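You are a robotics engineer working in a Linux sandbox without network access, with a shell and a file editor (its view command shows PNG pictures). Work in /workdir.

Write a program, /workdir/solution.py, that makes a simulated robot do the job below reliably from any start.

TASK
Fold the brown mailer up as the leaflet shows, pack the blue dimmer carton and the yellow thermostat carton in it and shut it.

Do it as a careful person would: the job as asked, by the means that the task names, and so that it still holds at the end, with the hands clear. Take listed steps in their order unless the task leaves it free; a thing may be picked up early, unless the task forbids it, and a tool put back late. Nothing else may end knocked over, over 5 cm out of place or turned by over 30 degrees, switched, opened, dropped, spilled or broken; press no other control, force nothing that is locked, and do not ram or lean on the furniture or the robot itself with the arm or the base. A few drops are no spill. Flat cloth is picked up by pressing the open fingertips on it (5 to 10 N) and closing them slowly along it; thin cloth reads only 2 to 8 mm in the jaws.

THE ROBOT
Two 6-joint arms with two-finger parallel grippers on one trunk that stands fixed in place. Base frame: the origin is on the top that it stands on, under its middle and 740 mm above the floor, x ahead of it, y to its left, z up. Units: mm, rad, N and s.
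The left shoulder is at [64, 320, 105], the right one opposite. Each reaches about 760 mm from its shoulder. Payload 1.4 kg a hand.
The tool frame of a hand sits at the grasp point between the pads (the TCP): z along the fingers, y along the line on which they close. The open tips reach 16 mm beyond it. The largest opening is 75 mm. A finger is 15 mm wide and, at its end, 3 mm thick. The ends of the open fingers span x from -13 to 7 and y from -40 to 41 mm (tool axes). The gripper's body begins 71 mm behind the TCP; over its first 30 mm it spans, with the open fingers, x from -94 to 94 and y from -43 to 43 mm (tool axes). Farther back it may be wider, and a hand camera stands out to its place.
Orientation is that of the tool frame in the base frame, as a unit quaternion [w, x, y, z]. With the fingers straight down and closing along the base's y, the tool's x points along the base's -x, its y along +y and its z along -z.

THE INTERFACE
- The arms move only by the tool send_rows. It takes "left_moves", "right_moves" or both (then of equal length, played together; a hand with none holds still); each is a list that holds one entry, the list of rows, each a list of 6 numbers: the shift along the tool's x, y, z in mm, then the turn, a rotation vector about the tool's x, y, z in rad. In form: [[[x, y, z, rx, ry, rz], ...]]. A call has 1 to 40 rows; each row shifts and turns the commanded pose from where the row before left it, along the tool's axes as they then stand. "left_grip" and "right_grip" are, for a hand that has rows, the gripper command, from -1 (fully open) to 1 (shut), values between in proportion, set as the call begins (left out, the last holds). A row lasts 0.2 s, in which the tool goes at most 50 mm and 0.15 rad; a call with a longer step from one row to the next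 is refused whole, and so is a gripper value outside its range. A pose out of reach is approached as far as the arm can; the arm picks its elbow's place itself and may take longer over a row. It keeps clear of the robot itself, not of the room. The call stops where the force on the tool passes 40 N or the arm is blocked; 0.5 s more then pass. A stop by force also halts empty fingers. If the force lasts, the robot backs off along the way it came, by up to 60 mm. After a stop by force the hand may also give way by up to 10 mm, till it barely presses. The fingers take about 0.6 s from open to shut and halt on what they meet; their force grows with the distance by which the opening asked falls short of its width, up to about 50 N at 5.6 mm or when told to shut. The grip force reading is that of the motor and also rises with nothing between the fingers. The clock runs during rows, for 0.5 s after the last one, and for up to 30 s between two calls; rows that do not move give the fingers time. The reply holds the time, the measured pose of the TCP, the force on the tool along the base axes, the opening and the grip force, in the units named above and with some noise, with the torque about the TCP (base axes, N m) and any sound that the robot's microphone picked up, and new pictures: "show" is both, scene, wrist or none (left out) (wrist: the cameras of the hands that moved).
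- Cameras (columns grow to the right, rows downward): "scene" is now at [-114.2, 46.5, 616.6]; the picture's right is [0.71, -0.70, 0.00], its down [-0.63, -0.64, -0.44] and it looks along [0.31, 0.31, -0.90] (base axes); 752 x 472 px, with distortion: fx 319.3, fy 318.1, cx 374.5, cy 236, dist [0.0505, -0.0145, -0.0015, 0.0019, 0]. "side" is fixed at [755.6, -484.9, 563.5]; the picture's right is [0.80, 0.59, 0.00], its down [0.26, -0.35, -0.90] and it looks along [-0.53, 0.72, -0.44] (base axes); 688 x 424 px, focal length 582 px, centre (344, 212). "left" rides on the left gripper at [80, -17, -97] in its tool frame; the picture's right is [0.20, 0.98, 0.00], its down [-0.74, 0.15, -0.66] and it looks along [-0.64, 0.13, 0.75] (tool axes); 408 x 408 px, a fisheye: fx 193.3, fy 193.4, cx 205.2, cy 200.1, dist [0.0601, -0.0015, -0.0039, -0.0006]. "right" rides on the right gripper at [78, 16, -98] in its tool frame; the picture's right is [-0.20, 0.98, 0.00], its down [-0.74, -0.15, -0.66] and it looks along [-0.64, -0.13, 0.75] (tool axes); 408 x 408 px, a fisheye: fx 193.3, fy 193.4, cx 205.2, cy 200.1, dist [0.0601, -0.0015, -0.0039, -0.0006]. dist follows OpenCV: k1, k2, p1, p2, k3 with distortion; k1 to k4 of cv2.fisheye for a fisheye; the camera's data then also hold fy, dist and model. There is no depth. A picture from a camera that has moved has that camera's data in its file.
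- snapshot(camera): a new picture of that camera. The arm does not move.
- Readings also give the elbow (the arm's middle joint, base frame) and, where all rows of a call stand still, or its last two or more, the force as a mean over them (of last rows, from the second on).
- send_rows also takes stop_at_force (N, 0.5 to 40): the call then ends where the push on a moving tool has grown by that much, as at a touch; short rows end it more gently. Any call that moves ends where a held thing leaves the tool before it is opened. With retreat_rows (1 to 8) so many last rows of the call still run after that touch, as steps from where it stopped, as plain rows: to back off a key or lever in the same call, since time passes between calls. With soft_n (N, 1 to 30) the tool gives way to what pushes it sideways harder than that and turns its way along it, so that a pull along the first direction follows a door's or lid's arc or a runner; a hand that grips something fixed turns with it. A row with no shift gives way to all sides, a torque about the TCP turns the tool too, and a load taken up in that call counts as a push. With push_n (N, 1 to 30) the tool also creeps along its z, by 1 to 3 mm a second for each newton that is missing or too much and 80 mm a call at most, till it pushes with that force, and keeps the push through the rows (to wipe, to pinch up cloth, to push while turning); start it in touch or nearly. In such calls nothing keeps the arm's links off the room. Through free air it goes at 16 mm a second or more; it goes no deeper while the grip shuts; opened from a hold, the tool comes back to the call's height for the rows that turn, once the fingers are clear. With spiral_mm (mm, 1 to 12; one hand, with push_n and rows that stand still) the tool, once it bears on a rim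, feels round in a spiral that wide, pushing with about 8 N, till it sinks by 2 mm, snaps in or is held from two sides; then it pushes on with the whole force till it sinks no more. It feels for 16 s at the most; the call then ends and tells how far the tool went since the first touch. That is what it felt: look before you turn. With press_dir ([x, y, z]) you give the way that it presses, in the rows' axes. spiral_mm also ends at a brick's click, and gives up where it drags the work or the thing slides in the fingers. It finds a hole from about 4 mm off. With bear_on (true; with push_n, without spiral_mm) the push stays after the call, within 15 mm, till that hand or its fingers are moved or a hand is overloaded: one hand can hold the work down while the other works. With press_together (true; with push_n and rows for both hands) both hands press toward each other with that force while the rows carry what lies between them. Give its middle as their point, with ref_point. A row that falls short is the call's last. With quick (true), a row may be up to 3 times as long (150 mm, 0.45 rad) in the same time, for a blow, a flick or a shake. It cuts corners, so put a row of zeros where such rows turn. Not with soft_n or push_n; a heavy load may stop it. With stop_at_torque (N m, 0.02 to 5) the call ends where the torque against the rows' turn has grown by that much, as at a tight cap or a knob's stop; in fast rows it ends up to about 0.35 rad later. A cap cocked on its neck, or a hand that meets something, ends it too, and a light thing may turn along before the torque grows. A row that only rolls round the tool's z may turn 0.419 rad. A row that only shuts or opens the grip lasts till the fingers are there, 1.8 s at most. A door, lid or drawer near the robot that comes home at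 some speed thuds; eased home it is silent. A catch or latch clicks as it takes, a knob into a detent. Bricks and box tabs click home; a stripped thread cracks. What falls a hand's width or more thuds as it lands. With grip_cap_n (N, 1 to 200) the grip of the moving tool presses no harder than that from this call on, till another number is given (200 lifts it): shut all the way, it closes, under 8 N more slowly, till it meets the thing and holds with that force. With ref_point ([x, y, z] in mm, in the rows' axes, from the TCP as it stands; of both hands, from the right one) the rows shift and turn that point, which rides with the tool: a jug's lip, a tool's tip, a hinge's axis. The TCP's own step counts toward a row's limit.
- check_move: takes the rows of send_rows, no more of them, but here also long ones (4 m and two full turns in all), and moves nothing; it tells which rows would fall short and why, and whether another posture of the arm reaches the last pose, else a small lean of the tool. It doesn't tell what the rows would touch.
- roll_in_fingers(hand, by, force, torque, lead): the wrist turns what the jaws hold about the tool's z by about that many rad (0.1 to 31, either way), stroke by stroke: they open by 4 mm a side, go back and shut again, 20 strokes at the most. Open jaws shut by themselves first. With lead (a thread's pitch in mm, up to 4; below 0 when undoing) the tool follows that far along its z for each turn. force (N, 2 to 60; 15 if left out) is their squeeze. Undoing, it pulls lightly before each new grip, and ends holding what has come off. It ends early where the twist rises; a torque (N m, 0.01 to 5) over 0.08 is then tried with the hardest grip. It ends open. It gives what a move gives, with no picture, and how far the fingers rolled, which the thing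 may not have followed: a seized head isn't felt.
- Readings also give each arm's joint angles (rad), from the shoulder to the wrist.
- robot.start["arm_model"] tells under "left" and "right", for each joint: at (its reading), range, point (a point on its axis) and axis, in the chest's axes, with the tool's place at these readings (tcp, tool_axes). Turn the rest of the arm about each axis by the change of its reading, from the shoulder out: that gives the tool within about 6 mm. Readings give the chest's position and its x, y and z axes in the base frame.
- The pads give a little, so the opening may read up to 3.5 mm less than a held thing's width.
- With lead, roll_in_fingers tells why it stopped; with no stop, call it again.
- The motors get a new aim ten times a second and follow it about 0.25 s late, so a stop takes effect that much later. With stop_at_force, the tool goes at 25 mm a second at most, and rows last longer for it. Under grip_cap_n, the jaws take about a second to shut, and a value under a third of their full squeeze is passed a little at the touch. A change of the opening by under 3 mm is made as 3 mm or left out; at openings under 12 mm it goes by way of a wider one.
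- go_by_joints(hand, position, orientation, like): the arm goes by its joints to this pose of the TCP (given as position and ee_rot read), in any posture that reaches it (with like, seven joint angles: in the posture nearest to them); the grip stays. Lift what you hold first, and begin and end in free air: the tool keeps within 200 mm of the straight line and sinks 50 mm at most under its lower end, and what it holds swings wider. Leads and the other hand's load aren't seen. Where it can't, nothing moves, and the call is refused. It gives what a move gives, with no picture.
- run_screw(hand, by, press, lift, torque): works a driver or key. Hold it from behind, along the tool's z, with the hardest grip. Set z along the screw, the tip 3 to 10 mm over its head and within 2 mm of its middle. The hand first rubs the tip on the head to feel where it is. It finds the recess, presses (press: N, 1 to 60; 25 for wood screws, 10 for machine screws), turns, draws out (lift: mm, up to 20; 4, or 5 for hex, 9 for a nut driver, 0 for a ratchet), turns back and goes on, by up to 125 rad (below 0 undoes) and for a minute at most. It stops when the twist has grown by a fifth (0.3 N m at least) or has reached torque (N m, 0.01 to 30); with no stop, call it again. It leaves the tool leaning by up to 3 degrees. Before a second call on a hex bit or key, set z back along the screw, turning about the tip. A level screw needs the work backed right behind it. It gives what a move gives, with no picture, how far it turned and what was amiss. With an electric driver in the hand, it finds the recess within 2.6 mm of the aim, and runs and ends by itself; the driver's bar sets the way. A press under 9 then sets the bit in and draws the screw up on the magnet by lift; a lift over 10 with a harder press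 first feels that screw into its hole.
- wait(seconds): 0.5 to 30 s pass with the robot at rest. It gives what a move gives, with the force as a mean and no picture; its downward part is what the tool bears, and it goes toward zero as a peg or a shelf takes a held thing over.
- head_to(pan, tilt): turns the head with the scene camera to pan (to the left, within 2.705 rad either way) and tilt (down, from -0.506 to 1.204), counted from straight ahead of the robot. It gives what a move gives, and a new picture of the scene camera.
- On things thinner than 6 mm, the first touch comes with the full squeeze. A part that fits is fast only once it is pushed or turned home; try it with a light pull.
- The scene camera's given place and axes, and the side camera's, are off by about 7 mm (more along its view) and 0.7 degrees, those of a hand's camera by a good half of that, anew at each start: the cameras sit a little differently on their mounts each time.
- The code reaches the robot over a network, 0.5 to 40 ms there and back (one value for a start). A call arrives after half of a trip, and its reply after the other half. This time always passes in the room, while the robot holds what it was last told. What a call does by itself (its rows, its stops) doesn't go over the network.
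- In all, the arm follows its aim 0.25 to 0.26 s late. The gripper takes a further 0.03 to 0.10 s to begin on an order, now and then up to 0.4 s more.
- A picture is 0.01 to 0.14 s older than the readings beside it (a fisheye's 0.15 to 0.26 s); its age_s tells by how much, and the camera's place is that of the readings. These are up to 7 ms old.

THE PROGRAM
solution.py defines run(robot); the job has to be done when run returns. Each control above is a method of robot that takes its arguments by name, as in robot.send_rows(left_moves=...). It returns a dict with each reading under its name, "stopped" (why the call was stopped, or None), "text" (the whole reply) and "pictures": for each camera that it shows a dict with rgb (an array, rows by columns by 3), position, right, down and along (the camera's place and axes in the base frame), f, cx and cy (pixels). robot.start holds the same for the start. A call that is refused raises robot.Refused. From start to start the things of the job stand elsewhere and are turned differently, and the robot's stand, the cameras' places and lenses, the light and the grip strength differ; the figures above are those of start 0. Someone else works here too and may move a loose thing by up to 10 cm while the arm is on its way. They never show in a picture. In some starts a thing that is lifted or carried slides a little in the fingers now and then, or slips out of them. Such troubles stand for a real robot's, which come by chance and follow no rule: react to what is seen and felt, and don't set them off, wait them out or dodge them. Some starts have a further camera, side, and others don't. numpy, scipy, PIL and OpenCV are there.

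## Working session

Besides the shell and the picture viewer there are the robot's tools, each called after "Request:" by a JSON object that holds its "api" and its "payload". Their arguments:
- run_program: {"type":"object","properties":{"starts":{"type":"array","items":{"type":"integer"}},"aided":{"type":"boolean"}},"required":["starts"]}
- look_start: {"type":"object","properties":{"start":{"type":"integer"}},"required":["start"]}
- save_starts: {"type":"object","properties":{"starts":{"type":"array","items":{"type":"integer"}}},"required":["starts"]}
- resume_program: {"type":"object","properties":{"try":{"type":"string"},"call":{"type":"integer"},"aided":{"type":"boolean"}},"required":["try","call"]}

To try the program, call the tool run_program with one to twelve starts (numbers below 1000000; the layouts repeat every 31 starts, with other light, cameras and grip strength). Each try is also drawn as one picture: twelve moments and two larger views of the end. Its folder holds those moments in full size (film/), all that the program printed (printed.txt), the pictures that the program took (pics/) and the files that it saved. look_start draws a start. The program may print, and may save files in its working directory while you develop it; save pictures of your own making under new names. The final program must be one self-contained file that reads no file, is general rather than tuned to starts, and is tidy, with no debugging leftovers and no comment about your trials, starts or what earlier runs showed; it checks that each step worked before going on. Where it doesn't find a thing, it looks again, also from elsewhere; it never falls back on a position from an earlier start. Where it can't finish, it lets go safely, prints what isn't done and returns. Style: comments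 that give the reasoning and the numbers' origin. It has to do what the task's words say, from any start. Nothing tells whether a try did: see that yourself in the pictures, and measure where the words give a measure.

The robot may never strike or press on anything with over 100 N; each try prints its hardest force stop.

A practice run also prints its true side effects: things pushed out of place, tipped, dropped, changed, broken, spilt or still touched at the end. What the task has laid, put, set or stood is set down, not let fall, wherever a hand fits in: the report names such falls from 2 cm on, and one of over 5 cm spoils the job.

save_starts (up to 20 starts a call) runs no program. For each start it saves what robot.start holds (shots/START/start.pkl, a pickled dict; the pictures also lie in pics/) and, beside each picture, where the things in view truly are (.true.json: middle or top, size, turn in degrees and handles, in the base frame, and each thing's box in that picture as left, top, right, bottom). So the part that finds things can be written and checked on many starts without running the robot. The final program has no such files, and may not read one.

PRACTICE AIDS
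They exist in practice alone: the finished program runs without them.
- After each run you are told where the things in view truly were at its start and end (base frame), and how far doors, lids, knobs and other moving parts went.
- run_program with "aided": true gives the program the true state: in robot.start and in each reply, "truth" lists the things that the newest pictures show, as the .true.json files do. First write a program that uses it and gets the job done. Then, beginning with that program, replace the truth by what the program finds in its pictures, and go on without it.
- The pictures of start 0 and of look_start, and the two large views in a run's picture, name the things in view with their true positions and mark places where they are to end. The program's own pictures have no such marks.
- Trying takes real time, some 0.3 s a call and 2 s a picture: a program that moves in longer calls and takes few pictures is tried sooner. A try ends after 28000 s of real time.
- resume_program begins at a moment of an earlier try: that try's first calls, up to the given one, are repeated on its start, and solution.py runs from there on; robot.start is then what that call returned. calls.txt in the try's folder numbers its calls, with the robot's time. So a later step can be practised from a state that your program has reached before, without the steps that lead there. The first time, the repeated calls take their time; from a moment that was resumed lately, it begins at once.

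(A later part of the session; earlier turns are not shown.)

```bash
cd /workdir; cat src/g_side.py; cut -c1-190 runs/096_start148/out.txt | grep -v "^   [0-9]* t[0-9]* seen\|^survey\|plan.*here [0-9.]* cpu" | awk '/roll the/{f=1} f' | head -50
```

```text
# ------------------------------------------------------------------ the double side walls

ASTRIDE = (0, None, -90, 15)                                    # a finger on either side of a side wall


@contextmanager
def floor_held(holder):
    """A hand bears on the floor meanwhile. It leans away, since two upright hands need 175 mm between them."""
    point, leaning = vec(-25, -10, 4), (20, 0, -90, 15)
    holder.reach(point + vec(-10, 0, 85), leaning)
    holder.bear(point, leaning, -25 * UP)
    yield
    holder.go((point, leaning), (point + vec(-10, 0, 85), leaning))


@contextmanager
def walls_drawn(holder):
    """A hand holds both long walls upright meanwhile. At rest they may stand 10 degrees open, and then the ears' corners
    are too high for the side wall to close over. Both far ears fit in one grip, and stroked down they pull the walls in."""
    across = (0, None, -90, 27)
    holder.reach(vec(-90, 4, 115), across, 20)
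    holder.go((vec(-90, 4, 74), across), step=15, rest=0)             # the jaws open only inside the far side's inner wall
    holder.go((vec(-99, 4, 72), across), opening=48, rest=1)
    lag = holder.follow((vec(-99, 4, 50), across), (vec(-96, 4, 22), across), step=15)
    holder.go((vec(-91, 4, 22) + lag, across), opening=0, rest=6, grip_cap_n=6)
    holder.body.note('gripped ears')
    holder.go((vec(-91, 4, 2) + lag, across), step=3, rest=2)
    holder.go((vec(-91, 4, -2) + lag, across), opening=0, rest=4, grip_cap_n=200)
    holder.body.note('drawn')
    yield
    holder.go((vec(-95, 4, 14), across), opening=40, rest=2)
    holder.go((vec(-98, 4, 90), across))


@contextmanager
def wall_held(holder):
    """A hand grips the finished side wall meanwhile, and bears down on it."""
    point, across = vec(-90, -12, 35), (0, None, -90, 32)
    holder.reach(point + 55 * UP, across, 40)
    holder.go((point, across), step=15, rest=0)
    holder.grip(point, across, 'side wall')
    holder.go((point, across, -10 * UP))
    yield
    holder.go((point, across), opening=30, rest=2)
    holder.go((point + 55 * UP, across))


def fold_ears(body, mailer, side):
    """Sweep both ears of one side round past square, so far that they stay within reach of the outer wall."""
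    def swept(end, angle, attitude, radius=46, behind=5, force=0):
        # Near the free end, low at first and then rising: else the push tips the wall, and the ear's corner jams on the side flap.
        ray, ahead = vec(cosd(angle), -end * sind(angle), 0), vec(-sind(angle), -end * cosd(angle), 0)
        return vec(90, end * 65, np.interp(angle, (25, 60), (26, 35))) + radius * ray - behind * ahead, attitude, force * ahead

    # The finger always leans 35 degrees or more away from the ear. Pressing the walls has left the ears bent back by up to 45 degrees.
    angles, forces = (0, 25, 50, 75, 100, 125, 148), (1, 2, 4.5, 3.5, 3, 3, 3)
    front = [(tilt, toward, -90, 0) for tilt, toward in ((48, 125), (49, 135), (50, 150), (50, 167), (48, 178), (47, 178), (47, 178))]
    back = [(50, 180, -90, 0), (50, 179, -91, 0), (49, 170, -98, 0), (48, 157, -106, 0), (46, 143, -114, 0), (44, 128, -115, 0), (44, 118, -115, 0)]
    hand = hand_at(body, mailer, side)
    hand.reach(vec(175, -40, 65), (38, 130, -90, 0))
    with floor_held(hand.partner()):
        for end, name, attitudes in zip((-1, 1), side_creases(side), (front, back)):
            if mailer.angles[name] < 70:
                first, steep = min(mailer.angles[name], -32), (36, *attitudes[0][1:])
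                hand.go((vec(178, 54 * end, 50), steep), swept(end, first, steep, 72, 18), swept(end, first, steep, 46, 20), step=20, rest=0)
                # A finger that lags is drawn toward the crease, where it has less leverage and lags still more.
                hand.follow(*(swept(end, a, attitude, force=force) for a, attitude, force in zip(angles, attitudes, forces)), step=10)
                body.wait(2)
                hand.go(swept(end, 105, attitudes[4]), (vec(125, 8 * end, 52), attitudes[3]), (vec(175, 10, 60), back[0]), step=18, rest=0)
                mailer.angles[name] = 82


def right_walls(body, mailer, side):
    """Push the front and back walls upright again: a crease sticks anywhere within 18 degrees short of its rest."""
    hand, low, ahead = hand_at(body, mailer, side), (50, 180, -90, 0), (40, 130, -90, 0)
    hand.reach(vec(165, 135, 105), low)
    with floor_held(hand.partner()):
        hand.go((vec(112, 135, 105), low), rest=0)
        hand.go((vec(112, 62, 108), low), step=12)
        body.note('back')
        hand.go((vec(112, 110, 105), low), (vec(170, 110, 115), low), (vec(160, -80, 115), ahead), (vec(85, -110, 60), ahead),
                (vec(75, -100, 48), ahead), rest=0)
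        hand.go((vec(75, -60, 50), ahead, vec(0, 2, 0)), step=10)
        body.note('front')
        hand.go((vec(80, -95, 52), ahead), (vec(130, -110, 85), ahead), rest=0)
    mailer.angles.update(back=86, front=86)


def crease_side(body, mailer, side):
    """Break the first of the two creases at the top of a side wall. Its spring, and that of the second crease if that is
    left unbroken, is what later drives the tabs into their slots. So the inner wall is gripped right up to it, and bent up."""
    outer, inner, upright = Crease((93.3, -12), (1, 0)), Crease((161, -12), (1, 0)), (4, 180, -90, 3)

    def gripped(lift, angle, beyond=0):
        return outer.at(lift, 63) + outer.ray(angle) * beyond, (90 - angle, 180, -90, 8)

    hand, slant, names = hand_at(body, mailer, side), (45, 180, -90, 8), side_creases(side)[2:]
    lifted = mailer.angles[names[0]] > 14                             # by an earlier try
    hand.reach(*((*gripped(30, 42, 100), 66) if lifted else (inner.at(0, 85) + 45 * UP, upright)))
    with floor_held(hand.partner()):
        if not lifted:
            if sum(mailer.angles[name] for name in names) < 12:
                prise(hand, inner, 62, 52, [(upright, 0, 11)] * 3)
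            # Lifted this far, the outer wall stays 15 to 32 degrees open, so that a finger can get under it, now and later.
            take_edge(hand, inner, 62, gripped(0, 38)[1], 31, 'inner wall')
            hand.go(gripped(20, 38, 35), gripped(40, 44, 35), gripped(67, 67, 35), step=14, rest=10)
            hand.go(gripped(45, 50, 35), gripped(30, 42, 35), step=14, rest=0)
        # The flap now stands by itself, and the jaws open so wide that they slide in without touching it: it would buckle.
        hand.go(gripped(30, 42, 33), opening=60, rest=2)
        for _ in range(3):
            deep, twisted = gripped(30, 42, -3), gripped(26, 76)
            hand.go(deep, step=10)
            hand.grip(*deep, 'inner wall')
            if hand.miss(*deep) @ outer.ray(42) > 6:                  # the second crease would take the twist
                raise Trouble('the fingers do not get in along the side wall')
            # The crease gives when the hand is some 15 mm off its aim. A grip that reaches over it by 5 mm lifts the outer wall instead.
            hand.go(twisted, step=10, rest=2)
            body.note('half twisted')
            if hand.miss(*twisted) @ outer.ray(130) < 27:
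                break
            hand.go(deep, step=12, rest=0)
            hand.go(deep, opening=60, rest=2)
            outer.point[0] += 6
        else:
            raise Trouble('the side wall does not bend at its top')
        hand.go(gripped(22, 95), (*gripped(5, 116), -5 * UP), step=10, rest=12)
        body.note('twisted')
        hand.go(gripped(25, 85), step=12, rest=0)
        hand.go(gripped(25, 80, 20), opening=35, rest=2)
        hand.go(gripped(25, 75, 85))
        # The ears keep the hand from twisting farther; a push does the rest.
        hand.go((vec(215, -12, 85), slant), (vec(195, -12, 54), slant), opening=0, rest=0)
        hand.go(*((vec(x, -12, z), slant, vec(-push, 0, -down)) for x, z, push, down in ((160, 48, 2, 0), (140, 40, 2, 2), (128, 31, 1, 3))),
                step=8, rest=20)
        body.note('pushed over')
        hand.go((vec(145, -12, 48), slant), (vec(200, -12, 68), slant), step=15)
    mailer.angles.update(zip(names, (22, 42, 42)))


def raise_outer_wall(hand):
    """Push the outer wall up from below; it falls back half way. Pushed higher up while it lies low, its top crease would give.
    The fingertips keep off the table on their way in, where they would dig in."""
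    outer, low = Crease((93.3, -15), (1, 0)), (50, 180, -90, 8)
    hand.go(*((outer.at(0, radius) + z * UP, low) for radius, z in ((92, 14), (78, 6), (55, 6))), step=10, rest=0, opening=0)
    hand.go(*(outer.push(a, 52, low, 4) for a in (30, 50, 70, 85)), step=10, rest=8)
    hand.body.note('outer up')
    hand.go(outer.push(60, 52, low), (outer.at(25, 85), low), step=15, rest=0)


def roll_over(hand):
    """One finger keeps the outer wall upright, and the other rolls the inner wall down over the ears. That finger
    stays within 20 mm of the wall's top at first: there the first of the two creases bears much the greater moment."""
    slant = (45, 180, -90, 12)
    hand.go((vec(172, -15, 26), slant), opening=40, rest=2)
    hand.go(*((vec(x, -15, z), slant, vec(-push, 0, 0)) for x, z, push in ((146, 36, 2), (125, 41, 3), (104, 44, 3), (96, 44, 4))), step=10)
    hand.body.note('up')
    if hand.miss(vec(96, -15, 44), slant)[2] > 15:
        raise Trouble('the fingers have slipped on to the side wall')
    for opening, x, z, tilt, push, down in ((34, 96, 47, 45, 4, 7), (30, 96, 45, 33, 3, 9), (30, 96, 42, 22, 3, 8), (48, 95, 38, 14, 3, 2),
                                            (38, 95, 26, 8, 3, 3), (31, 96, 18, 3, 0, 5), (26, 96, 13, 0, 0, 6)):
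        waypoint = vec(x, -15, z), (tilt, 180, -90, 15)
        hand.go((*waypoint, vec(-push, 0, -down)), opening=opening, step=8, rest=2)
        if hand.miss(*waypoint)[2] > 28:
            raise Trouble('the inner wall does not go down')


def latch(hand):
    """Get the inner wall's two tabs into their slots. They drag on the floor and have to lift the wall by 3 mm, against the
    fingers' friction; only a hard pinch at the very foot does that. A light one, stroked down, then draws them in."""
    def at(z):
        return vec(90, -15, z), ASTRIDE

    for _ in range(3):
        hand.go(at(14), step=15, rest=0)
        hand.go(at(14), opening=0, rest=5)
        if hand.arm.opening < 12:                     # three layers of card read 9
            break
        hand.go(at(4), opening=hand.arm.opening + 8, rest=2)
    hand.go(at(14), opening=0, rest=3, grip_cap_n=7)
    hand.go(at(-8), step=3, rest=2)
    hand.go(at(12), opening=30, rest=2, grip_cap_n=200)
    hand.go(at(85), rest=0)
    hand.go(at(78), opening=0, rest=2)
    hand.go(at(66), (*at(66), -18 * UP), step=5, rest=2)
    hand.go(at(66), at(90), step=15)


def roll_side(body, mailer, side):
    """Roll a side wall over and latch it. It is fast when its tabs click, or when it has stood by itself and is pressed again."""
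    outer, top, inner = side_creases(side)[2:]
    hand, clicks = hand_at(body, mailer, side), body.clicks
    standing = mailer.angles[outer] > 78 and mailer.angles[top] + mailer.angles[inner] > 140
    hand.reach(*((vec(86, -15, 90), ASTRIDE, 50) if standing else (vec(210, -15, 35), (48, 180, -90, 10))))
    with (wall_held if mailer.locked else walls_drawn)(hand.partner()):
        if not standing:
            raise_outer_wall(hand)
            roll_over(hand)
        latch(hand)
    mailer.angles.update({outer: 90, top: 90, inner: 90})
    if standing or body.clicks > clicks or body.rehearses:
        mailer.lock(side)
== 282 t674 roll the left side wall over #1
  !! call 299 roll the left side wall over: stopped in row 5 (left hand): the held thing left the tool; the commanded pose is now the measured one
321 t756 seen [318. -11.] -89 d0.000 s1.00 e[0.6 2.3] -1.3 f89 b86 fe+88 be+86(81) o+16 t+44(72) i+39(10) fe-103(90) be-106 o-91 t-92(70) i-89(106)
== 321 t756 roll the left side wall over #2
345 t812 seen [320. -24.] -88 d0.000 s1.00 e[1.  1.2] -0.3 f89 b90 fe+92(86) be+88(81) o+12 t+49(71) i+38(10) L[-1]
== 345 t812 roll the right side wall over #1
  ~~ call 367 roll the right side wall over: heard: click, click
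377 t879 seen [320. -21.] -88 d0.000 s1.00 e[0.5 1.8] -0.2 f89 b90 L[-1, 1]
   plan pack the blue dimmer carton: here 0.69 -> [295.   0. -90.] 0.30 cpu99
386 t900 seen [299.   1.] -90 d0.000 s1.00 e[0.9 1.6] -0.7 f88 b89 L[-1, 1]
== 386 t900 pack the blue dimmer carton #1
   carton blue [177.2 582.6] 62 foot8 w50.0 vs head [-6.9  9.8  2.5] [-7.8  7.6]
406 t948 seen [299.   0.] -90 d0.002 s0.96 e[1.5 1.5] -0.5 f88 b89 L[-1, 1]
== 406 t948 pack the yellow thermostat carton #1
   carton yellow [218.9 662. ] 62 foot8 w42.0 vs head [-6.5  7.2 -2.1] [-7.1  7. ]
426 t994 seen [300.   0.] -89 d0.002 s0.92 e[1.6 1.3] -0.5 f88 b89 L[-1, 1]
== 426 t994 fold the wings and the tuck #1
465 t1097 seen [309.   2.] -90 d0.003 s0.87 e[2.1 1.6] -0.2 f89 b88 t54 w+103 w-121(101) L[-1, 1]
== 465 t1097 lower the lid #1
472 t1126 seen [292.  14.] -91 d0.062 s0.85 e[2.7 2. ] -1.1 f88 b88 l33 t-20 w+112(103) w-60(101) L[-1, 1]
475 t1133 seen [292.  14.] -91 d0.062 s0.85 e[3.3 1.9] -1.0 f89 b89 l32 t-20 w+111(103) w-61(101) L[-1, 1]
478 t1144 seen [292.  14.] -91 d0.062 s0.85 e[3. 2.] -1.0 f89 b91 l29 t-18 w+111(103) w-60(101) L[-1, 1]
== 478 t1144 tuck the lid in #1
483       seated: l [ 1.4 74.3 46.4] e[-1.5  2.1  0.4] F[-0.2  2.3 -0.6] w0 r [ 14.3   4.5 159.3] e[-4.1  7.4 12.4] F[0.5 1.1 2.9] w72 | M[284.0, 32.0] -91.0 t0 bw=91 lbe=88 liw=64 llw=100 l
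484       wedge 42 82 [-6.7 11.7 12.9]: l [ 2.9 82.6 45.9] e[-1.3  4.   0.3] F[ 0.   1.2 -0.2] w0 r [ 13.7  13.8 143.2] e[-5.9  2.  10.5] F[0.6 1.1 1.9] w62 | M[268.0, 34.0] -91.0 t0 bw=90 l
485       wedge 47 100 [-9.  14.  18.9]: l [ 3.3 83.8 46.5] e[-2.1  4.4  0.9] F[ 0.5  3.1 -0. ] w0 r [ 13.9  23.1 137.8] e[-8.7 -1.2 12.5] F[-2.3  3.1  4.9] w54 | M[261.0, 37.0] -92.0 t0 bw=
486       wedge 52 117 [-7.4  9.4 21.5]: l [-1.9 72.7 45.8] e[-3.   2.4  0.1] F[-0.2 -3.2 -1.1] w0 r [ 13.2  14.4 132.4] e[-8.3 -6.8 12.8] F[-1.3  0.1  5.9] w54 | M[267.0, 35.0] -94.0 t0 bw=
487       wedge 61 117 [-12.7  10.4  37.9]: l [-2.2 62.1 45.9] e[-3.   2.6  0.2] F[-0.6 -1.3 -0.4] w0 r [ 11.   -1.1 136.6] e[-14.4  -5.3  29.2] F[ 2.6 -0.3  9.6] w54 | M[278.0, 37.0] -97.0 
488       wedge 70 113 [-20.   13.1  52.4]: l [ 1.5 60.8 48.4] e[-1.1  5.3  2.8] F[-0.5  2.8  1.3] w0 r [  9.5 -11.4 138.8] e[-22.1  -1.5  45.4] F[ 3.8 -0.6 13.8] w54 | M[286.0, 41.0] -100.0
489       wedge 75 112 [-23.   13.6  59.7]: l [ 2.  60.6 48.8] e[-0.5  3.7  3.2] F[-0.4 -0.4  0.1] w0 r [  8.4 -14.8 139.5] e[-25.1   0.4  54.2] F[ 2.7 -1.7 14.8] w53 | M[288.0, 42.0] -101.0
491       let go: l [  3.4 107.3  48.7] e[ 0.1 -0.4  2.7] F[ 0.5 -5.1 -1.4] w0 r [ 14.5  21.7 125.9] e[-18.4  15.   44.9] F[1.6 0.  5.3] w55 | M[255.0, 46.0] -98.0 t0 bw=91 fw=91 lbe=98 llw=
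495 t1190 seen [375. -48.] -69 d0.122 s0.89 e[87.   5.2] -0.5 f89 b88 l55 t78(57) w+110(84) w-63 L[-1, 1]
498 t1198 seen [290. -50.] -68 d0.055 s0.83 e[1.6 3.5] 0.3 f90 b91 l8 t56 w+85 w-100 L[-1, 1]
501 t1207 seen [290. -49.] -68 d0.055 s0.83 e[1.6 3.8] 0.3 f90 b92 l6 t57 w+85 w-101 L[-1, 1]
   plan lower the lid: here 1.51 -> [295.   0. -90.] 0.30 cpu151
511 t1236 seen [299.  -0.] -91 d0.057 s0.85 e[3.3 2.6] -1.0 f90 b93 t56 w+85 w-120(100) L[-1, 1]
514 t1243 seen [299.  -0.] -91 d0.057 s0.84 e[3.2 2.7] -1.0 f90 b93 t56 w+84 w-120 L[-1, 1]
517 t1254 seen [299.  -1.] -91 d0.057 s0.84 e[3.2 2.5] -0.9 f90 b94 t56 w+85 w-120(100) L[-1, 1]
== 517 t1254 lower the lid #2
525 t1286 seen [277.  15.] -93 d0.179 s0.80 e[30.8  2. ] -0.5 f91 b95 l18 t50 w+91(84) w-121(102) L[-1, 1]
528 t1292 seen [254.  16.] -93 d0.072 s0.82 e[7.9 2.7] -0.7 f90 b96 l7 t59 w+90(84) w-125(102) L[-1, 1]
531 t1302 seen [249.  17.] -92 d0.068 s0.83 e[3.  3.7] -0.2 f89 b95 t62 w+83 w-129(102) L[-1, 1]
== 531 t1302 lower the lid #3
539 t1333 seen [253.  40.] -96 d0.150 s0.82 e[58.5  3.9] 0.3 f90 b94 l102 w+65(84) w-25(102) L[-1, 1]
542 t1340 seen [199.  38.] -96 d0.070 s0.84 e[3.5 1.6] -0.4 f88 b96 t62 w+88 w-76(102) L[-1, 1]
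545 t1350 seen [199.  38.] -97 d0.069 s0.84 e[4.4 1.7] -0.6 f89 b97 l4(11) t62 w+88(84) w-76(102) L[-1, 1]
   plan lower the lid: here 0.61 -> [295.   0. -80.] 0.38 cpu197
555 t1376 seen [295.   5.] -82 d0.058 s0.84 e[2.7 4.3] -0.7 f91 b97 t62 w+85 w-105(87) L[-1, 1]
558 t1384 seen [294.   5.] -82 d0.058 s0.83 e[2.5 4.1] -0.6 f91 b97 t62 w+85 w-106(87) L[-1, 1]
561 t1394 seen [294.   5.] -82 d0.057 s0.83 e[1.9 4.2] -0.7 f92 b98 t62 w+85 w-105(87) L[-1, 1]
```

```bash
cd /workdir; cat tmp/lg.py; python3 tmp/lg.py 096_start148 284 345 | grep -v "^[0-9]* t[0-9]* [a-z]* *|  *$" | cut -c1-220; sed -n 1,104p src/b2_model.py | grep -n "def lock" -A14
```

```text
# lg.py RUN a b : readings of calls a..b in mailer axes, with the true hinges
import sys,pickle,glob,os,re; sys.path.insert(0,'/workdir'); os.chdir('/workdir/tmp')
from solution import *
import builtins; print=builtins.print
d=(glob.glob(f'../runs/{sys.argv[1]}') or sorted(glob.glob(f'../runs/{sys.argv[1]}*')))[-1]; log=pickle.load(open(d+'/log.pkl','rb')); a,b=int(sys.argv[2]),int(sys.argv[3]); M=None; H={}; last={}
st=pickle.load(open('../shots/0/start.pkl','rb')); arms={n:Arm(n,st) for n in('left','right')}
f=lambda v:','.join(f'{x:.0f}' for x in v).replace('-0,','0,')
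for e in log:
    r=e['reply']
    for t in r.get('truth') or []:
        if t['name']=='brown mailer': M=vec(*t['centre'][:2],t['yaw']*RAD); H['M']=f"{f(t['centre'][:2])},{t['yaw']:.0f}"+(f" tilt{t['tilt']}" if t['tilt']>1 else '')
        elif 'now' in t: H[''.join(w[0] for w in t['name'].split()[2:])]=f"{t['now']:.0f}".replace('-0','0')
    for A in arms.values(): A.read(r)
    if a<=e['n']<=b:
        s=f"{e['n']} t{r.get('t',0):.0f} {'' if e['name']=='send_rows' else e['name'][:4]}"
        for n,A in arms.items():
            A.command,A.offset,_=e['cmd'][n]; p=A.pose()[0]; fr=M if M is not None else np.zeros(3)
            t=f" | {n[0]} {f(within(fr,p))} e{f(rot_z(-fr[2])@(p-A.aim()[0]))} F{f(rot_z(-fr[2])@A.force)} w{A.opening:.0f}"+(f" g{r[n+'_gripper_force']:.0f}" if r.get(n+'_gripper_force',0)>2 and A.opening>.8 else '')
            key=np.r_[p,A.opening,A.aim()[0],r.get(n+'_gripper_force',0)/3]
            if (abs(p[1])<330 or p[2]<100) and (n not in last or abs(key-last[n]).max()>2): s+=t; last[n]=key
        ch={k:v for k,v in H.items() if last.get(k,'0')!=v}; last.update(ch)
        print(s,'|',' '.join(f'{k}={v}' for k,v in ch.items()),r.get('heard') or '',(r.get('stopped') or '')[:50])
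284 t688  | l -212,-12,36 e0,-1,1 F0,0,1 w0 | r 90,2,115 e2,-2,0 F-2,4,2 w20 | M=312,1,-89 rfe=86 row=14 rwt=72 riw=10 fw=92 rbe=81 bw=85 lfe=87 low=16 rlw=1 lwt=68 l=1 tf=-1 lbe=84 liw=17 llw=-1  
286 t691  | r 89,3,76 e1,-1,2 F1,0,0 w20 |   
287 t692  | r 99,3,71 e1,-1,-1 F-1,1,0 w47 |   
288 t693  | r 99,3,52 e1,-2,2 F-1,0,0 w47 |   
289 t694  | r 96,5,23 e1,-1,3 F0,0,1 w47 |   
290 t696  | r 91,5,19 e2,-1,0 F3,-2,-1 w21 |   
291 t698  | r 89,5,14 e-2,3,15 F-1,0,10 w3 g21 | M=315,2,-89 rfe=91 rbe=91 bw=86  
292 t700  | r 89,5,14 e-2,3,18 F-1,-1,13 w3 g21 | M=316,3,-89  
293 t702  | l -147,-17,8 e1,-1,0 F-2,3,0 w0 |   
294 t707  | l -95,-18,57 e-4,0,-5 F-3,1,-1 w0 | M=315,3,-89 lfe=90 low=90 lbe=90  
295 t708  | l -168,-19,37 e1,-2,-0 F1,-2,0 w0 | M=316,3,-89 low=46 lbe=84  
296 t710  | l -157,-16,41 e0,0,1 F-2,5,0 w40 |   
297 t713  | l -81,-19,62 e-8,-1,-5 F-5,-2,3 w40 | M=316,2,-89 low=90 lwt=66 lbe=90  
298 t715  | l -85,-19,57 e7,12,17 F-3,3,6 w35 | r 89,4,13 e-1,5,18 F1,-2,10 w3 g21 | M=317,1,-88 rfe=92 low=89 lwt=72 liw=20  
299 t717  | l -85,-17,63 e16,17,35 F-8,-3,11 w30 | r 88,5,14 e2,5,18 F1,-1,11 w3 g22 | M=316,-2,-88 lbe=89 liw=18  stopped in row 5 (left hand): the held thing left 
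300 t718 go_b | l -85,-17,63 e0,0,0 F0,1,1 w30 | r 88,5,14 e0,0,-0 F1,0,0 w3 g21 | rfe=91  
301 t718 go_b | low=88  
302 t720  | l -87,-18,60 e14,17,31 F-4,0,11 w30 | r 88,4,13 e1,4,17 F3,-5,11 w3 g21 | rfe=92 rbe=92 lwt=77 liw=17  
303 t721  | l -84,-17,62 e9,13,31 F-10,-3,15 w30 | low=89 liw=16  
304 t723  | l -72,-18,45 e-8,-1,-0 F-5,-3,1 w48 | M=317,-3,-88 fw=91 lwt=81 liw=36  
305 t725  | l -76,-17,31 e-7,0,3 F-3,0,4 w36 | M=317,-4,-88 rfe=93 rbe=93 low=90 lwt=99 lbe=90 liw=42  
306 t727  | l -82,-18,16 e13,7,7 F0,0,2 w30 | rfe=94 rbe=94 liw=60  
307 t728  | l -81,-18,15 e16,7,14 F-4,-2,6 w28 g11 |   
308 t729  | l -82,-17,16 e13,0,2 F1,2,1 w27 g11 | M=318,-3,-88 rbe=93 lwt=98 liw=61  
309 t731  | l -91,-18,18 e5,1,4 F1,1,2 w8 g54 | r 85,4,13 e1,7,18 F3,-3,9 w3 g21 | M=319,-4,-88 rbe=94 bw=87 lwt=70 liw=110  
310 t732  | l -91,-18,18 e5,0,4 F0,0,1 w9 g9 |   
311 t735  | l -92,-16,9 e5,2,17 F0,-1,8 w10 g5 | lwt=71 liw=109  
312 t736  | l -96,-21,12 e-1,-3,-0 F-2,-2,-2 w30 | M=319,-3,-88 lwt=70 liw=107  
313 t737  | l -96,-19,83 e-1,-1,-2 F0,-1,-2 w30 |   
314 t738  | l -95,-19,79 e1,-1,1 F1,1,2 w0 |   
315 t742  | l -94,-19,68 e22,22,35 F-2,-1,18 w0 | liw=106  
316 t744  | l -95,-20,87 e0,-1,-3 F-1,0,-1 w0 |   
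317 t745  | r 81,-2,12 e0,-1,-2 F-2,1,-2 w40 | M=317,-13,-88 rfe=86 rbe=81  
318 t747  | r 84,-2,88 e1,0,-2 F-1,0,-1 w40 |   
322 t768  | l -90,-14,91 e-1,-1,1 F0,-1,1 w50 |   
323 t772  | r 89,1,115 e1,-2,-0 F2,0,-1 w20 |   
325 t774  | r 87,2,76 e-1,-1,2 F-1,2,1 w20 |   
326 t775  | r 96,1,71 e-1,-1,-1 F-1,0,0 w48 |   
327 t776  | r 96,2,52 e-1,-1,2 F0,0,1 w48 |   
328 t777  | r 94,3,22 e-1,0,2 F0,0,1 w48 |   
329 t779  | r 89,3,20 e0,0,0 F3,-2,-1 w22 |   
330 t782  | r 90,4,9 e-2,3,9 F0,-1,5 w3 g4 | M=321,-10,-89 rfe=90 rbe=90  
331 t783  | r 90,4,9 e-2,3,13 F0,0,9 w2 g54 |   
332 t785  | l -88,-16,18 e2,0,4 F1,1,2 w50 | bw=90  
333 t787  | l -91,-16,17 e-1,0,3 F-1,-2,1 w8 g54 | M=321,-11,-89 rwt=71 lwt=69 liw=111  
334 t788  | l -91,-16,17 e0,0,3 F-1,0,1 w9 g10 |   
335 t791  | l -91,-15,12 e-1,1,20 F-1,-2,12 w9 g9 | lwt=70 liw=110  
336 t792  | l -93,-17,14 e-3,-1,2 F-2,-2,-2 w30 | liw=108  
337 t793  | l -92,-15,83 e-2,1,-2 F-3,-4,-2 w30 |   
338 t794  | l -91,-15,80 e-1,1,2 F2,2,2 w0 |   
339 t798  | l -92,-16,69 e19,23,38 F-1,-1,18 w0 |   
340 t800  | l -92,-15,89 e-1,1,-1 F-1,1,-1 w0 |   
341 t801  | r 81,0,11 e0,-2,-3 F-2,-1,-3 w40 | M=319,-25,-88 rfe=86 rbe=81  
342 t802  | r 84,0,87 e0,-1,-3 F0,-1,-1 w40 |   
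343 t807  | l=-1  
76:    def lock(self, side):
77-        self.locked.add(side)
78-        self.angles.update(dict.fromkeys(side_creases(side) + ['front', 'back'], 90))
79-
80-    def cloud(self):
81-        frames = panel_frames(self.angles)
82-        return placed(self.pose, np.vstack([points @ frames[name][0].T + frames[name][1] for name, points in CLOUDS.items()]))
83-
84-    def spreads(self):
85-        """The creases that are free to move, and by how much (degrees) a fit may turn each at one go."""
86-        fixed = ['floor'] + [name for side in self.locked for name in side_creases(side)]
87-        return {name: 1 if self.locked and name in ('front', 'back') else 5 for name in PANELS if name not in fixed}
88-
89-    def choices(self):
90-        """For each loose part, all the ways in which it may stand."""
```

```bash
cd /workdir; cat src/b_flat.py; sed -n 45,190p src/b3_see.py
```

```text
# ------------------------------------------------------------------ the flat blank
# Mailer axes: origin under the middle of the floor panel, X along the front wall, Y toward the
# lid. Sizes (mm) are measured on the blank; the card is 3 mm thick.

# Free edges of the +X half; None breaks the line at slits and tabs, which show badly.
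OUTLINE = [(10, -121.3), (90, -121.3), None, (91, -119.5), (119.5, -117.3), (145, -103.5), (145, -64.5), None,
           (147, -60), (156, -60), None, (163, -56), (223, -53), (223, -42), None, (223, -18), (223, 18), None,
           (223, 42), (223, 53), (163, 56), None, (156, 60), (147, 60), None, (145, 64.5), (145, 103.5),
           (119.5, 117.3), None, (100, 129), (116, 143.5), (128, 160), (135.5, 173), (135.5, 208), (83, 227), None,
           (77, 238), (77, 270), (74, 281), (66, 289), (55, 291.5), (0, 291.5)]
SLOTS = [(84.2, 18), (84.2, 43), (89.3, 43), (89.3, 18), (84.2, 18), None,
         (84.2, -43), (84.2, -18), (89.3, -18), (89.3, -43), (84.2, -43)]


def edge_points(line, spacing=4):
    """Points and outward normals along a line of the +X half and its mirror image."""
    out = []
    for a, b in zip(line, line[1:]):
        if a and b:
            a, b = vec(*a, 0), vec(*b, 0)
            n = max(1, int(np.linalg.norm(b - a) / spacing))
            out += [np.r_[a + (b - a) * (i + .5) / n, np.cross(unit(b - a), UP)] for i in range(n)]
    out = np.vstack([out, np.array(out) * [-1, 1, 1, -1, 1, 1]])
    return out[:, :3], out[:, 3:]


RIM, WITH_SLOTS = edge_points(OUTLINE), edge_points(OUTLINE + [None] + SLOTS)


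def placed(pose, points):
    """Base-frame places of points given in mailer axes; pose is (x, y, yaw)."""
    return np.asarray(points, float) @ rot_z(pose[2]).T + vec(pose[0], pose[1], 0)


def within(pose, points):
    return (np.asarray(points, float) - vec(pose[0], pose[1], 0)) @ rot_z(pose[2])


def redness(view):
    """log(R/G): above 0.1 on card, below -0.06 on the green top, whatever the shade."""
    return np.log((view.smooth[..., 0] + 6) / (view.smooth[..., 1] + 6))


def cardness(view):
    """+1 on card, -1 on the green top, 0 on whatever else may hide either."""
    red, (r, g, b) = redness(view), np.moveaxis(view.smooth + 6, 2, 0)
    return ((red > .1) & (red < .5) & (g > b * 1.05) & (g > 35)) * 1. - ((red < -.06) & (g > b) & (g > 35))


def outline_probes(depth):
    """Points (mailer axes) `depth` inside and outside the blank's outline, and +1 or -1 for each."""
    points, out = RIM[0][::2], RIM[1][::2]
    return np.vstack([points - out * depth, points + out * depth]), np.repeat([1., -1.], len(points))


def aim_camera(view, pose):
    """Turn a hand's camera, which may be read 10 degrees wrong, to where the blank's outline matches best."""
    card, (points, signs) = cv2.GaussianBlur(cardness(view), (0, 0), 2), outline_probes(7)
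    points, span = placed(pose, points), np.arange(-12, 13, 1.5)
    turns = [np.r_[0, 0, 0, view.R @ vec(a, b, c) * RAD * 200] for a in span for b in span for c in (-6, -3, 0, 3, 6)]
    view.move(max(turns, key=lambda turn: sample(card, view.project(points, turn)) @ signs))


def fit_camera(view, pose, reaches=(12, 7, 4, 3, 2.5)):
    """Move a view's camera till the flat blank at `pose` lies on its outline in the picture.
    Gives the information matrix of that camera pose, or None where too little shows."""
    red, turn = redness(view), rot_z(pose[2])
    for reach in reaches:
        flat, out = RIM if reach > 5 else WITH_SLOTS
        points, out = placed(pose, flat), out @ turn.T
        points[:, 2] = np.where(((view.t - points) * out).sum(1) > 0, 0, 3)   # near edges show their foot
        uv, n = view.across(points, np.cross(UP, out), out)
        s, v = profiles(red, uv, n, reach + 2)
        lit = profiles(view.smooth[..., 1], uv, n, reach + 2)[1] > 30
        step = (v[:, 2:-6] - v[:, 6:-2]) * (v[:, :-8] > .1) * (v[:, 8:] < -.06) * lit[:, 8:]
        d, ok = peaks(s[4:-4], step, .1)
        if ok.sum() < 40:
            return None
        points, n, goal = points[ok], n[ok], (uv + n * d[:, None])[ok]
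        for _ in range(4):
            miss, J = ((view.project(points) - goal) * n).sum(1), view.jacobian(points, n)
            w = 1 / (1 + (miss / (reach / 4)) ** 2)
            info = J.T @ (J * w[:, None])
            view.move(-np.linalg.solve(info + np.eye(6) * 1e-3, J.T @ (w * miss)))
    return info if (abs(miss) < 1).sum() > 60 and np.median(abs(miss)) < .5 else None


def finger_edges():
    """Points, tangents and outward normals (tool axes) of the open fingers' outline as their camera sees it."""
    outer, inner = np.arange(12., -47, -2), np.arange(12., -23, -2)
    lines = [(np.c_[0 * outer + 6, np.interp(outer, [-48, -12, 13], [59.1, 44.15, 39.7]), outer], 1),
             (np.c_[np.interp(inner, [-24, -8, 0, 6, 13], [-35.1, -23.9, -18.4, -13, -6.7]), 0 * inner + 37.5, inner], -1)]
    half = np.vstack([np.c_[p, np.gradient(p, axis=0), np.tile([0, out, 0], (len(p), 1))] for p, out in lines])
    both = np.vstack([half, half * np.tile([1, -1, 1], 3)])
    return both[:, :3], both[:, 3:6], both[:, 6:]


def fit_mount(views, R, t):
    """A hand camera's true pose in tool axes, from where the open fingers show in its pictures.
    The given pose (R, t) is off by some 3.5 mm and 0.3 degrees, which sets the weights."""
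    view, (points, tangents, out) = views[0], finger_edges()
    grey = np.max([v.smooth.mean(2) for v in views], 0)      # only the fingers are dark in all
    kept, view.R, view.t = (view.R, view.t), R, t
    total, prior = np.zeros(6), np.diag(vec(7, 7, 7, 1.7, 1.7, 1.7) ** -2.)
    for reach in (14, 10, 7, 5, 4, 3, 2.5, 2.5):
        uv, n = view.across(points, tangents, out)
        s, v = profiles(grey, uv, n, reach + 1)
        d, ok = peaks(s[2:-2], (v[:, 4:] - v[:, :-4]) * (v[:, :-4] < 100), 14)
        goal = uv + n * d[:, None]
        for _ in range(3):
            miss, J = ((view.project(points) - goal) * n).sum(1), view.jacobian(points, n)
            w = ok / (1 + (miss / (reach / 5)) ** 2) / 6
            shift = -np.linalg.solve(J.T @ (J * w[:, None]) + prior, J.T @ (w * miss) + prior @ total)
            total += shift
            view.move(shift)
    mount, (view.R, view.t) = (view.R, view.t), kept
    return mount if (ok & (abs(miss) < 1)).mean() > .6 else (R, t)

    def covered(self, *clouds):
        """The cells behind convex things, each given by points that span it."""
        mask = np.zeros(self.seen.shape, np.uint8)
        for points in clouds:
            cv2.fillConvexPoly(mask, cv2.convexHull(np.int32(self.cells(points) * 16)), 1, shift=4)
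        return mask > 0

    def behind(self, balls):
        rays = self.points[::3, ::3] - self.eye
        rays, mask = rays / np.linalg.norm(rays, axis=2, keepdims=True), np.zeros(rays.shape[:2], bool)
        for ball in balls:
            to = ball[:3] - self.eye
            mask = mask | (rays @ to > np.sqrt(max(to @ to - (ball[3] + 8) ** 2, 0)))
        return cv2.resize(np.uint8(mask), self.seen.shape[::-1], interpolation=cv2.INTER_NEAREST) > 0

    def draw(self, pose, angles):
        """For each cell the number of the mailer's panel that shows there, or 0."""
        frames, turn = panel_frames(angles), rot_z(pose[2])
        labels, heights = np.zeros(self.seen.shape, np.uint8), np.zeros(self.seen.shape, np.float32)
        foot = self.cells(self.eye * (1, 1, 0))
        for k, (name, slab) in enumerate(SLABS.items()):
            R, t = frames[name]
            corners = (slab @ R.T + t) @ turn.T + (pose[0], pose[1], 0)
            spots = self.cells(corners)
            (x0, y0), (x1, y1) = (np.clip(ends, 0, labels.shape[::-1]).astype(int) for ends in (spots.min(0), spots.max(0) + 2))
            if x1 > x0 and y1 > y0:
                mask = np.zeros((y1 - y0, x1 - x0), np.uint8)
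                cv2.fillConvexPoly(mask, cv2.convexHull(np.int32((spots - (x0, y0)) * 16)), 1, shift=4)
                # How far a plane is enlarged on the plan changes linearly from cell to cell, and tells what lies on top.
                normal, scale = turn @ R[:, 2], self.eye[2] / (self.eye[2] - corners[:, 2])
                a, b, c = self.axes.T @ normal / (normal @ (corners.mean(0) - self.eye) + 1e-6) * (self.cell, self.cell, -self.eye[2])
                near = np.clip(np.float32(a * (np.arange(x0, x1) - foot[0]) + c) + np.float32(b * (np.arange(y0, y1) - foot[1]))[:, None],
                               scale.min(), scale.max())
                on_top = (mask > 0) & (near > heights[y0:y1, x0:x1])
                heights[y0:y1, x0:x1][on_top], labels[y0:y1, x0:x1][on_top] = near[on_top], k + 1
        return labels


BLOCK, CAP, GAIN = 12, .3, 3.5


class Sighting:
    """Fits the hinged mailer to a picture of the head camera: drawn, it has to cover the card and nothing else,
    and each panel has to be of one shade."""

    def __init__(self, view, points, margin, cell, others=()):
        plan = self.plan = Plan(view, points, margin, cell)
        # Card has a warmth of 0.44, the room's floor 0.14 and the top -0.06: an edge lies half way.
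        around = np.clip(cv2.erode(plan.warmth, np.ones((9, 9))), -.06, .14)
        self.card = np.clip(((plan.warmth - around) / (.42 - around) - .5) * 2 + .5, 0, 1)
        arms = plan.behind(view.balls) & (self.card < .5) & ~plan.grown(plan.green, 3)
        hidden = arms | plan.filled(plan.blue | plan.yellow, 14) | plan.covered(*others)
        self.weight = np.float32(plan.seen & ~plan.grown(hidden, 4.5))
        self.shade, self.sure = np.log(plan.colour[..., 0] + 10), (self.weight > 0) & (self.card > .9)
        # Corners are dark, so shades are compared only within small blocks.
        rows, columns = np.indices(self.card.shape) // BLOCK
        self.blocks = (rows * (columns.max() + 1) + columns) * (len(PANELS) + 1)

    def misfit(self, pose, angles):
        """Two pictures: of wrong cover, and of shades that differ from their panel's."""
        labels = self.plan.draw(pose, angles)
        inside = (labels > 0) & self.sure
        panel, shade = self.blocks[inside] + labels[inside], self.shade[inside]
        uneven = np.zeros(labels.shape, np.float32)
        uneven[inside] = np.clip(shade - (np.bincount(panel, shade) / np.maximum(np.bincount(panel), 1))[panel], -CAP, CAP) * GAIN
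        return np.dstack([self.weight * ((labels > 0) - self.card), uneven])

    def cost(self, pose, angles):
        """The wrongly drawn area, in square millimetres."""
        return float((self.misfit(pose, angles) ** 2).sum()) * self.plan.cell ** 2

    def shift(self, mailer, turns):
        """Slide and turn the mailer as a whole to where it covers most card."""
        found, votes = [(0, mailer.pose)], self.weight * (2 * self.card - 1)
        for turn in turns:
            pose = mailer.pose + (0, 0, turn * RAD)
            labels = self.plan.draw(pose, mailer.angles)
            x, y, w, h = cv2.boundingRect(labels)
            _, score, _, spot = cv2.minMaxLoc(cv2.matchTemplate(votes, np.float32(labels[y:y + h, x:x + w] > 0), cv2.TM_CCORR))
            found.append((score, pose + self.plan.place(spot) - self.plan.place((x, y))))
        mailer.pose = max(found, key=lambda pair: pair[0])[1]

    def scan(self, mailer, expected):
        """Try each loose part all over its range. What does not show stays as it is expected to be."""
        for choices in mailer.choices():
            present = {name: mailer.angles[name] for name in choices[0]}
            mailer.angles.update(min([present] + choices, key=lambda choice: self.cost(mailer.pose, mailer.angles | choice) + sum(
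                3 * min(abs(angle - expected[name]), 40) for name, angle in choice.items())))

    def refine(self, mailer, spreads, blurs):
        """Gauss-Newton on the pose and on the creases of `spreads`, which tells how far (degrees) each may be off."""
        names = list(spreads)
        start = x = np.r_[mailer.pose, [mailer.angles[name] for name in names]]
        prior = np.diag(np.r_[40, 40, .3, list(spreads.values())] ** -2.)
        steps = np.r_[1, 1, .008, [.6 if name in ('back', 'lid') else 1.5 for name in names]] * self.plan.cell / 2.25
        for blur in blurs:
            def blurred(x):
                misfit = self.misfit(x[:3], mailer.angles | dict(zip(names, x[3:])))
                return cv2.GaussianBlur(misfit, (0, 0), blur)[::2, ::2].ravel()

            miss = blurred(x)
            J = np.array([blurred(x + step) - blurred(x - step) for step in np.diag(steps * blur)]).T / (2 * steps * blur)
            x = x - np.linalg.solve(J.T @ J + prior, J.T @ miss + prior @ (x - start))
        mailer.pose = x[:3]
        mailer.angles.update(zip(names, x[3:]))

    def doubt(self, mailer):
        """The part of the drawn mailer that lies on no card, or card next to it that it leaves out; and the part that shows."""
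        drawn = self.plan.draw(mailer.pose, mailer.angles) > 0
        wrong = self.weight * abs(drawn - self.card) * self.plan.grown(drawn, 25)
        shown = (self.weight * drawn).sum()
        return (~self.plan.grown(wrong < .5, 3)).sum() / (shown + 1), shown / (drawn.sum() + 1)


def see_mailer(view, guesses, others):
    """The mailer that explains a picture best, beginning from each of the guesses, and its sighting."""
    rough = Sighting(view, np.vstack([guess.cloud() for guess in guesses]), 150, 3.5, others)
    found = []
    for guess in guesses:
        for turns in ((), range(-36, 37, 4)):             # either it has stayed in its place, or it has not
            mailer = guess.copy()
            rough.shift(mailer, turns)
            for _ in range(2):
                rough.scan(mailer, guess.angles)
                rough.refine(mailer, {}, (2, 1.5))
            rough.refine(mailer, mailer.spreads(), (1.5,))
            found.append((rough.cost(mailer.pose, mailer.angles) + 60 * len(found), mailer, guess))
    _, mailer, guess = min(found, key=lambda entry: entry[0])
    fine = Sighting(view, mailer.cloud(), 50, 1.5, others)
    fine.refine(mailer, mailer.spreads(), (3, 2))
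    fine.scan(mailer, guess.angles)
    fine.refine(mailer, mailer.spreads(), (2, 1.5, 1.5))
    return mailer, fine


def follow_mailer(view, known, others):
    """The same for a mailer that may have been moved, but not folded. It stays put unless elsewhere fits much better."""
    rough = Sighting(view, known.cloud(), 150, 3.5, others)
    stayed, moved = known.copy(), known.copy()
    rough.shift(moved, range(-36, 37, 4))
    for mailer in (stayed, moved):
        rough.refine(mailer, {}, (2, 1.5))
    mailer = moved if rough.cost(moved.pose, moved.angles) < rough.cost(stayed.pose, stayed.angles) - 600 else stayed
    fine = Sighting(view, mailer.cloud(), 50, 2, others)
    fine.refine(mailer, {}, (3, 2, 1.5))
    return mailer, fine
```

```bash
cd /workdir; python3 tmp/lg.py 096_start148 356 374 | grep -v "^[0-9]* t[0-9]* [a-z]* *|  *$" | cut -c1-200;  python3 tmp/lg.py 096_start148 374 530 | grep "low=\|lwt=\|liw=" | sed 's/| [lr] [^|]*//g' | cut -c1-200; ls runs/096_start148/pics | tr '\n' ' ' | cut -c1-1500; grep -l "roll.*#2" runs/09[456]*/out.txt; for f in runs/09[456]*/out.txt; do echo -n "$(grep -c 'roll.*heard' $f)"; done
```

```text
356 t841  | l -91,-11,35 e21,25,27 F0,0,10 w8 g54 | r 79,-15,63 e8,2,-3 F5,2,2 w40 | M=319,-25,-88 rfe=90 row=90 rwt=73 riw=13 fw=91 rbe=90 bw=90 lfe=90 low=90 rlw=1 lwt=69 l=-1 tf=-1 lbe=90 liw=111 l
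357 t842  | r 84,-20,49 e-3,9,9 F1,4,2 w34 | M=319,-24,-88 rfe=89 row=87 rwt=93 riw=19 rbe=89 lwt=70  
358 t844  | r 84,-20,45 e-8,14,15 F2,-1,4 w28 | rfe=90 row=88 rwt=98 riw=32  
359 t845  | r 81,-21,43 e-4,10,12 F4,-3,4 w29 g2 | row=89 riw=38 lwt=69  
360 t847  | r 70,-23,39 e11,-7,-6 F5,-3,-1 w48 | row=88 riw=25 lwt=70  
361 t849  | r 74,-22,32 e11,-5,6 F3,-1,5 w38 g2 | row=89 riw=40  
362 t850  | r 80,-22,13 e-6,2,5 F0,-1,2 w32 | riw=60 rbe=90 lwt=69  
363 t852  | r 80,-22,13 e-9,3,11 F4,-3,6 w27 g9 | riw=63  
364 t853  | r 82,-21,13 e-8,-6,-1 F-4,1,0 w27 g8 | riw=64  
365 t855  | r 90,-22,14 e0,-7,-0 F-1,0,1 w8 g53 | M=320,-23,-88 row=90 rwt=73 riw=108 lwt=70  
366 t856  | r 90,-22,14 e0,-7,-0 F0,0,0 w9 g10 | riw=107  
367 t859  | r 90,-21,9 e0,-5,17 F1,-2,13 w9 g10 | rwt=80 riw=100 lwt=69 click, click 
368 t860  | r 89,-18,12 e-2,-3,-0 F1,-1,-2 w30 | rwt=81 riw=99  
369 t861  | r 89,-16,83 e-1,-1,-2 F0,0,-2 w30 |   
370 t862  | r 90,-16,80 e-1,0,2 F0,-1,1 w0 |   
371 t866  | r 89,-16,68 e-18,28,36 F-1,2,19 w0 | rwt=95 riw=86  
372 t868  | r 90,-17,88 e-1,-1,-2 F0,2,-1 w0 |   
373 t869  | l -90,-11,37 e0,2,2 F-1,-1,-1 w30 | lwt=70 liw=108  
374 t870  | l -91,-11,88 e-1,1,-2 F0,0,-1 w30 |   
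374 t870  | M=320,-23,-88 rfe=90 row=90 rwt=95 riw=86 fw=91 rbe=90 bw=90 lfe=90 low=90 rlw=1 lwt=70 l=-1 tf=-1 lbe=90 liw=108 llw=-1  
434 t1024  | M=300,-1,-89 l=1 tf=108 liw=107  
442 t1046  | M=301,1,-90 rlw=57 l=0 liw=106 llw=-1  
452 t1066  | M=298,3,-92 liw=105 llw=54  
460 t1084 wait | M=296,0,-90 lwt=71 liw=104  
468 t1112  | M=303,16,-88 bw=91 rlw=103 l=24 tf=63 liw=65 llw=102  
470 t1120  | M=288,13,-90 l=11 tf=62 liw=63 llw=101  
471 t1125  | M=289,12,-90 lfe=87 low=53 lwt=56 lbe=88  
482 t1161  | M=289,12,-91 lwt=55 l=12 liw=64 llw=100  
484 t1165  | M=268,34,-91 bw=90 low=52 l=11 tf=98 lbe=87  
485 t1166  | M=261,37,-92 low=51 tf=114  
486 t1168  | M=267,35,-94 low=54 l=19 tf=115 lbe=88 liw=90 llw=101  
487 t1169  | M=278,37,-97 tilt6 low=56 l=22 lbe=90 liw=102 llw=102  
488 t1171  | M=286,41,-100 tilt10 fw=91 low=57 lbe=92 liw=104  
489 t1172  | M=288,42,-101 tilt11 lbe=93 liw=105  
490 t1177 wait | M=288,43,-101 tilt11 bw=91 low=58 lbe=97 liw=101  
492 t1180  | M=206,1,-90 rlw=101 l=17 tf=86 liw=76  
493 t1186  | M=288,-53,-68 bw=90 lfe=88 low=54 rlw=84 lwt=47 l=8 tf=57 lbe=87 liw=71 llw=100  
520 t1271  | M=256,13,-91 l=20 tf=62 liw=87 llw=103  
521 t1276  | M=252,16,-91 liw=86 llw=104  
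522 t1279  | M=246,13,-92 l=11 liw=73 llw=102  
523 t1283  | low=55 lwt=45  
000_left.json 000_left.png 000_right.json 000_right.png 000_scene.json 000_scene.png 000_side.json 000_side.png 001_scene.json 001_scene.png 002_scene.json 002_scene.png 003_scene.json 003_scene.png 007_scene.json 007_scene.png 009_left.json 009_left.png 012_left.json 012_left.png 014_left.json 014_left.png 019_right.json 019_right.png 021_right.json 021_right.png 024_right.json 024_right.png 027_scene.json 027_scene.png 028_scene.json 028_scene.png 029_scene.json 029_scene.png 030_scene.json 030_scene.png 034_scene.json 034_scene.png 042_scene.json 042_scene.png 047_scene.json 047_scene.png 055_scene.json 055_scene.png 059_scene.json 059_scene.png 061_left.json 061_left.png 064_left.json 064_left.png 066_left.json 066_left.png 070_right.json 070_right.png 073_right.json 073_right.png 075_right.json 075_right.png 078_scene.json 078_scene.png 082_scene.json 082_scene.png 124_scene.json 124_scene.png 128_scene.json 128_scene.png 147_scene.json 147_scene.png 149_scene.json 149_scene.png 156_scene.json 156_scene.png 159_scene.json 159_scene.png 190_scene.json 190_scene.png 193_scene.json 193_scene.png 224_scene.json 224_scene.png 227_scene.json 227_scene.png 264_scene.json 264_scene.png 267_scene.json 267_scene.png 303_scene.json 303_scene.png 306_scene.json 306_scene.png 317_scene.json 317_scene.png 320_scene.json 320_scene.png 357_scene.json 357_scene.png 360_scene.json 360_scene.png 381_scene.json 381_scene.png 384_scene.json 384_scene.png 414_scene.json 414_scene.png 416_scen
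runs/094_start65/out.txt
runs/095_start109/out.txt
runs/095_start115/out.txt
runs/095_start95/out.txt
runs/096_start148/out.txt
runs/096_start153/out.txt
202222220022222222202222022202122222
```

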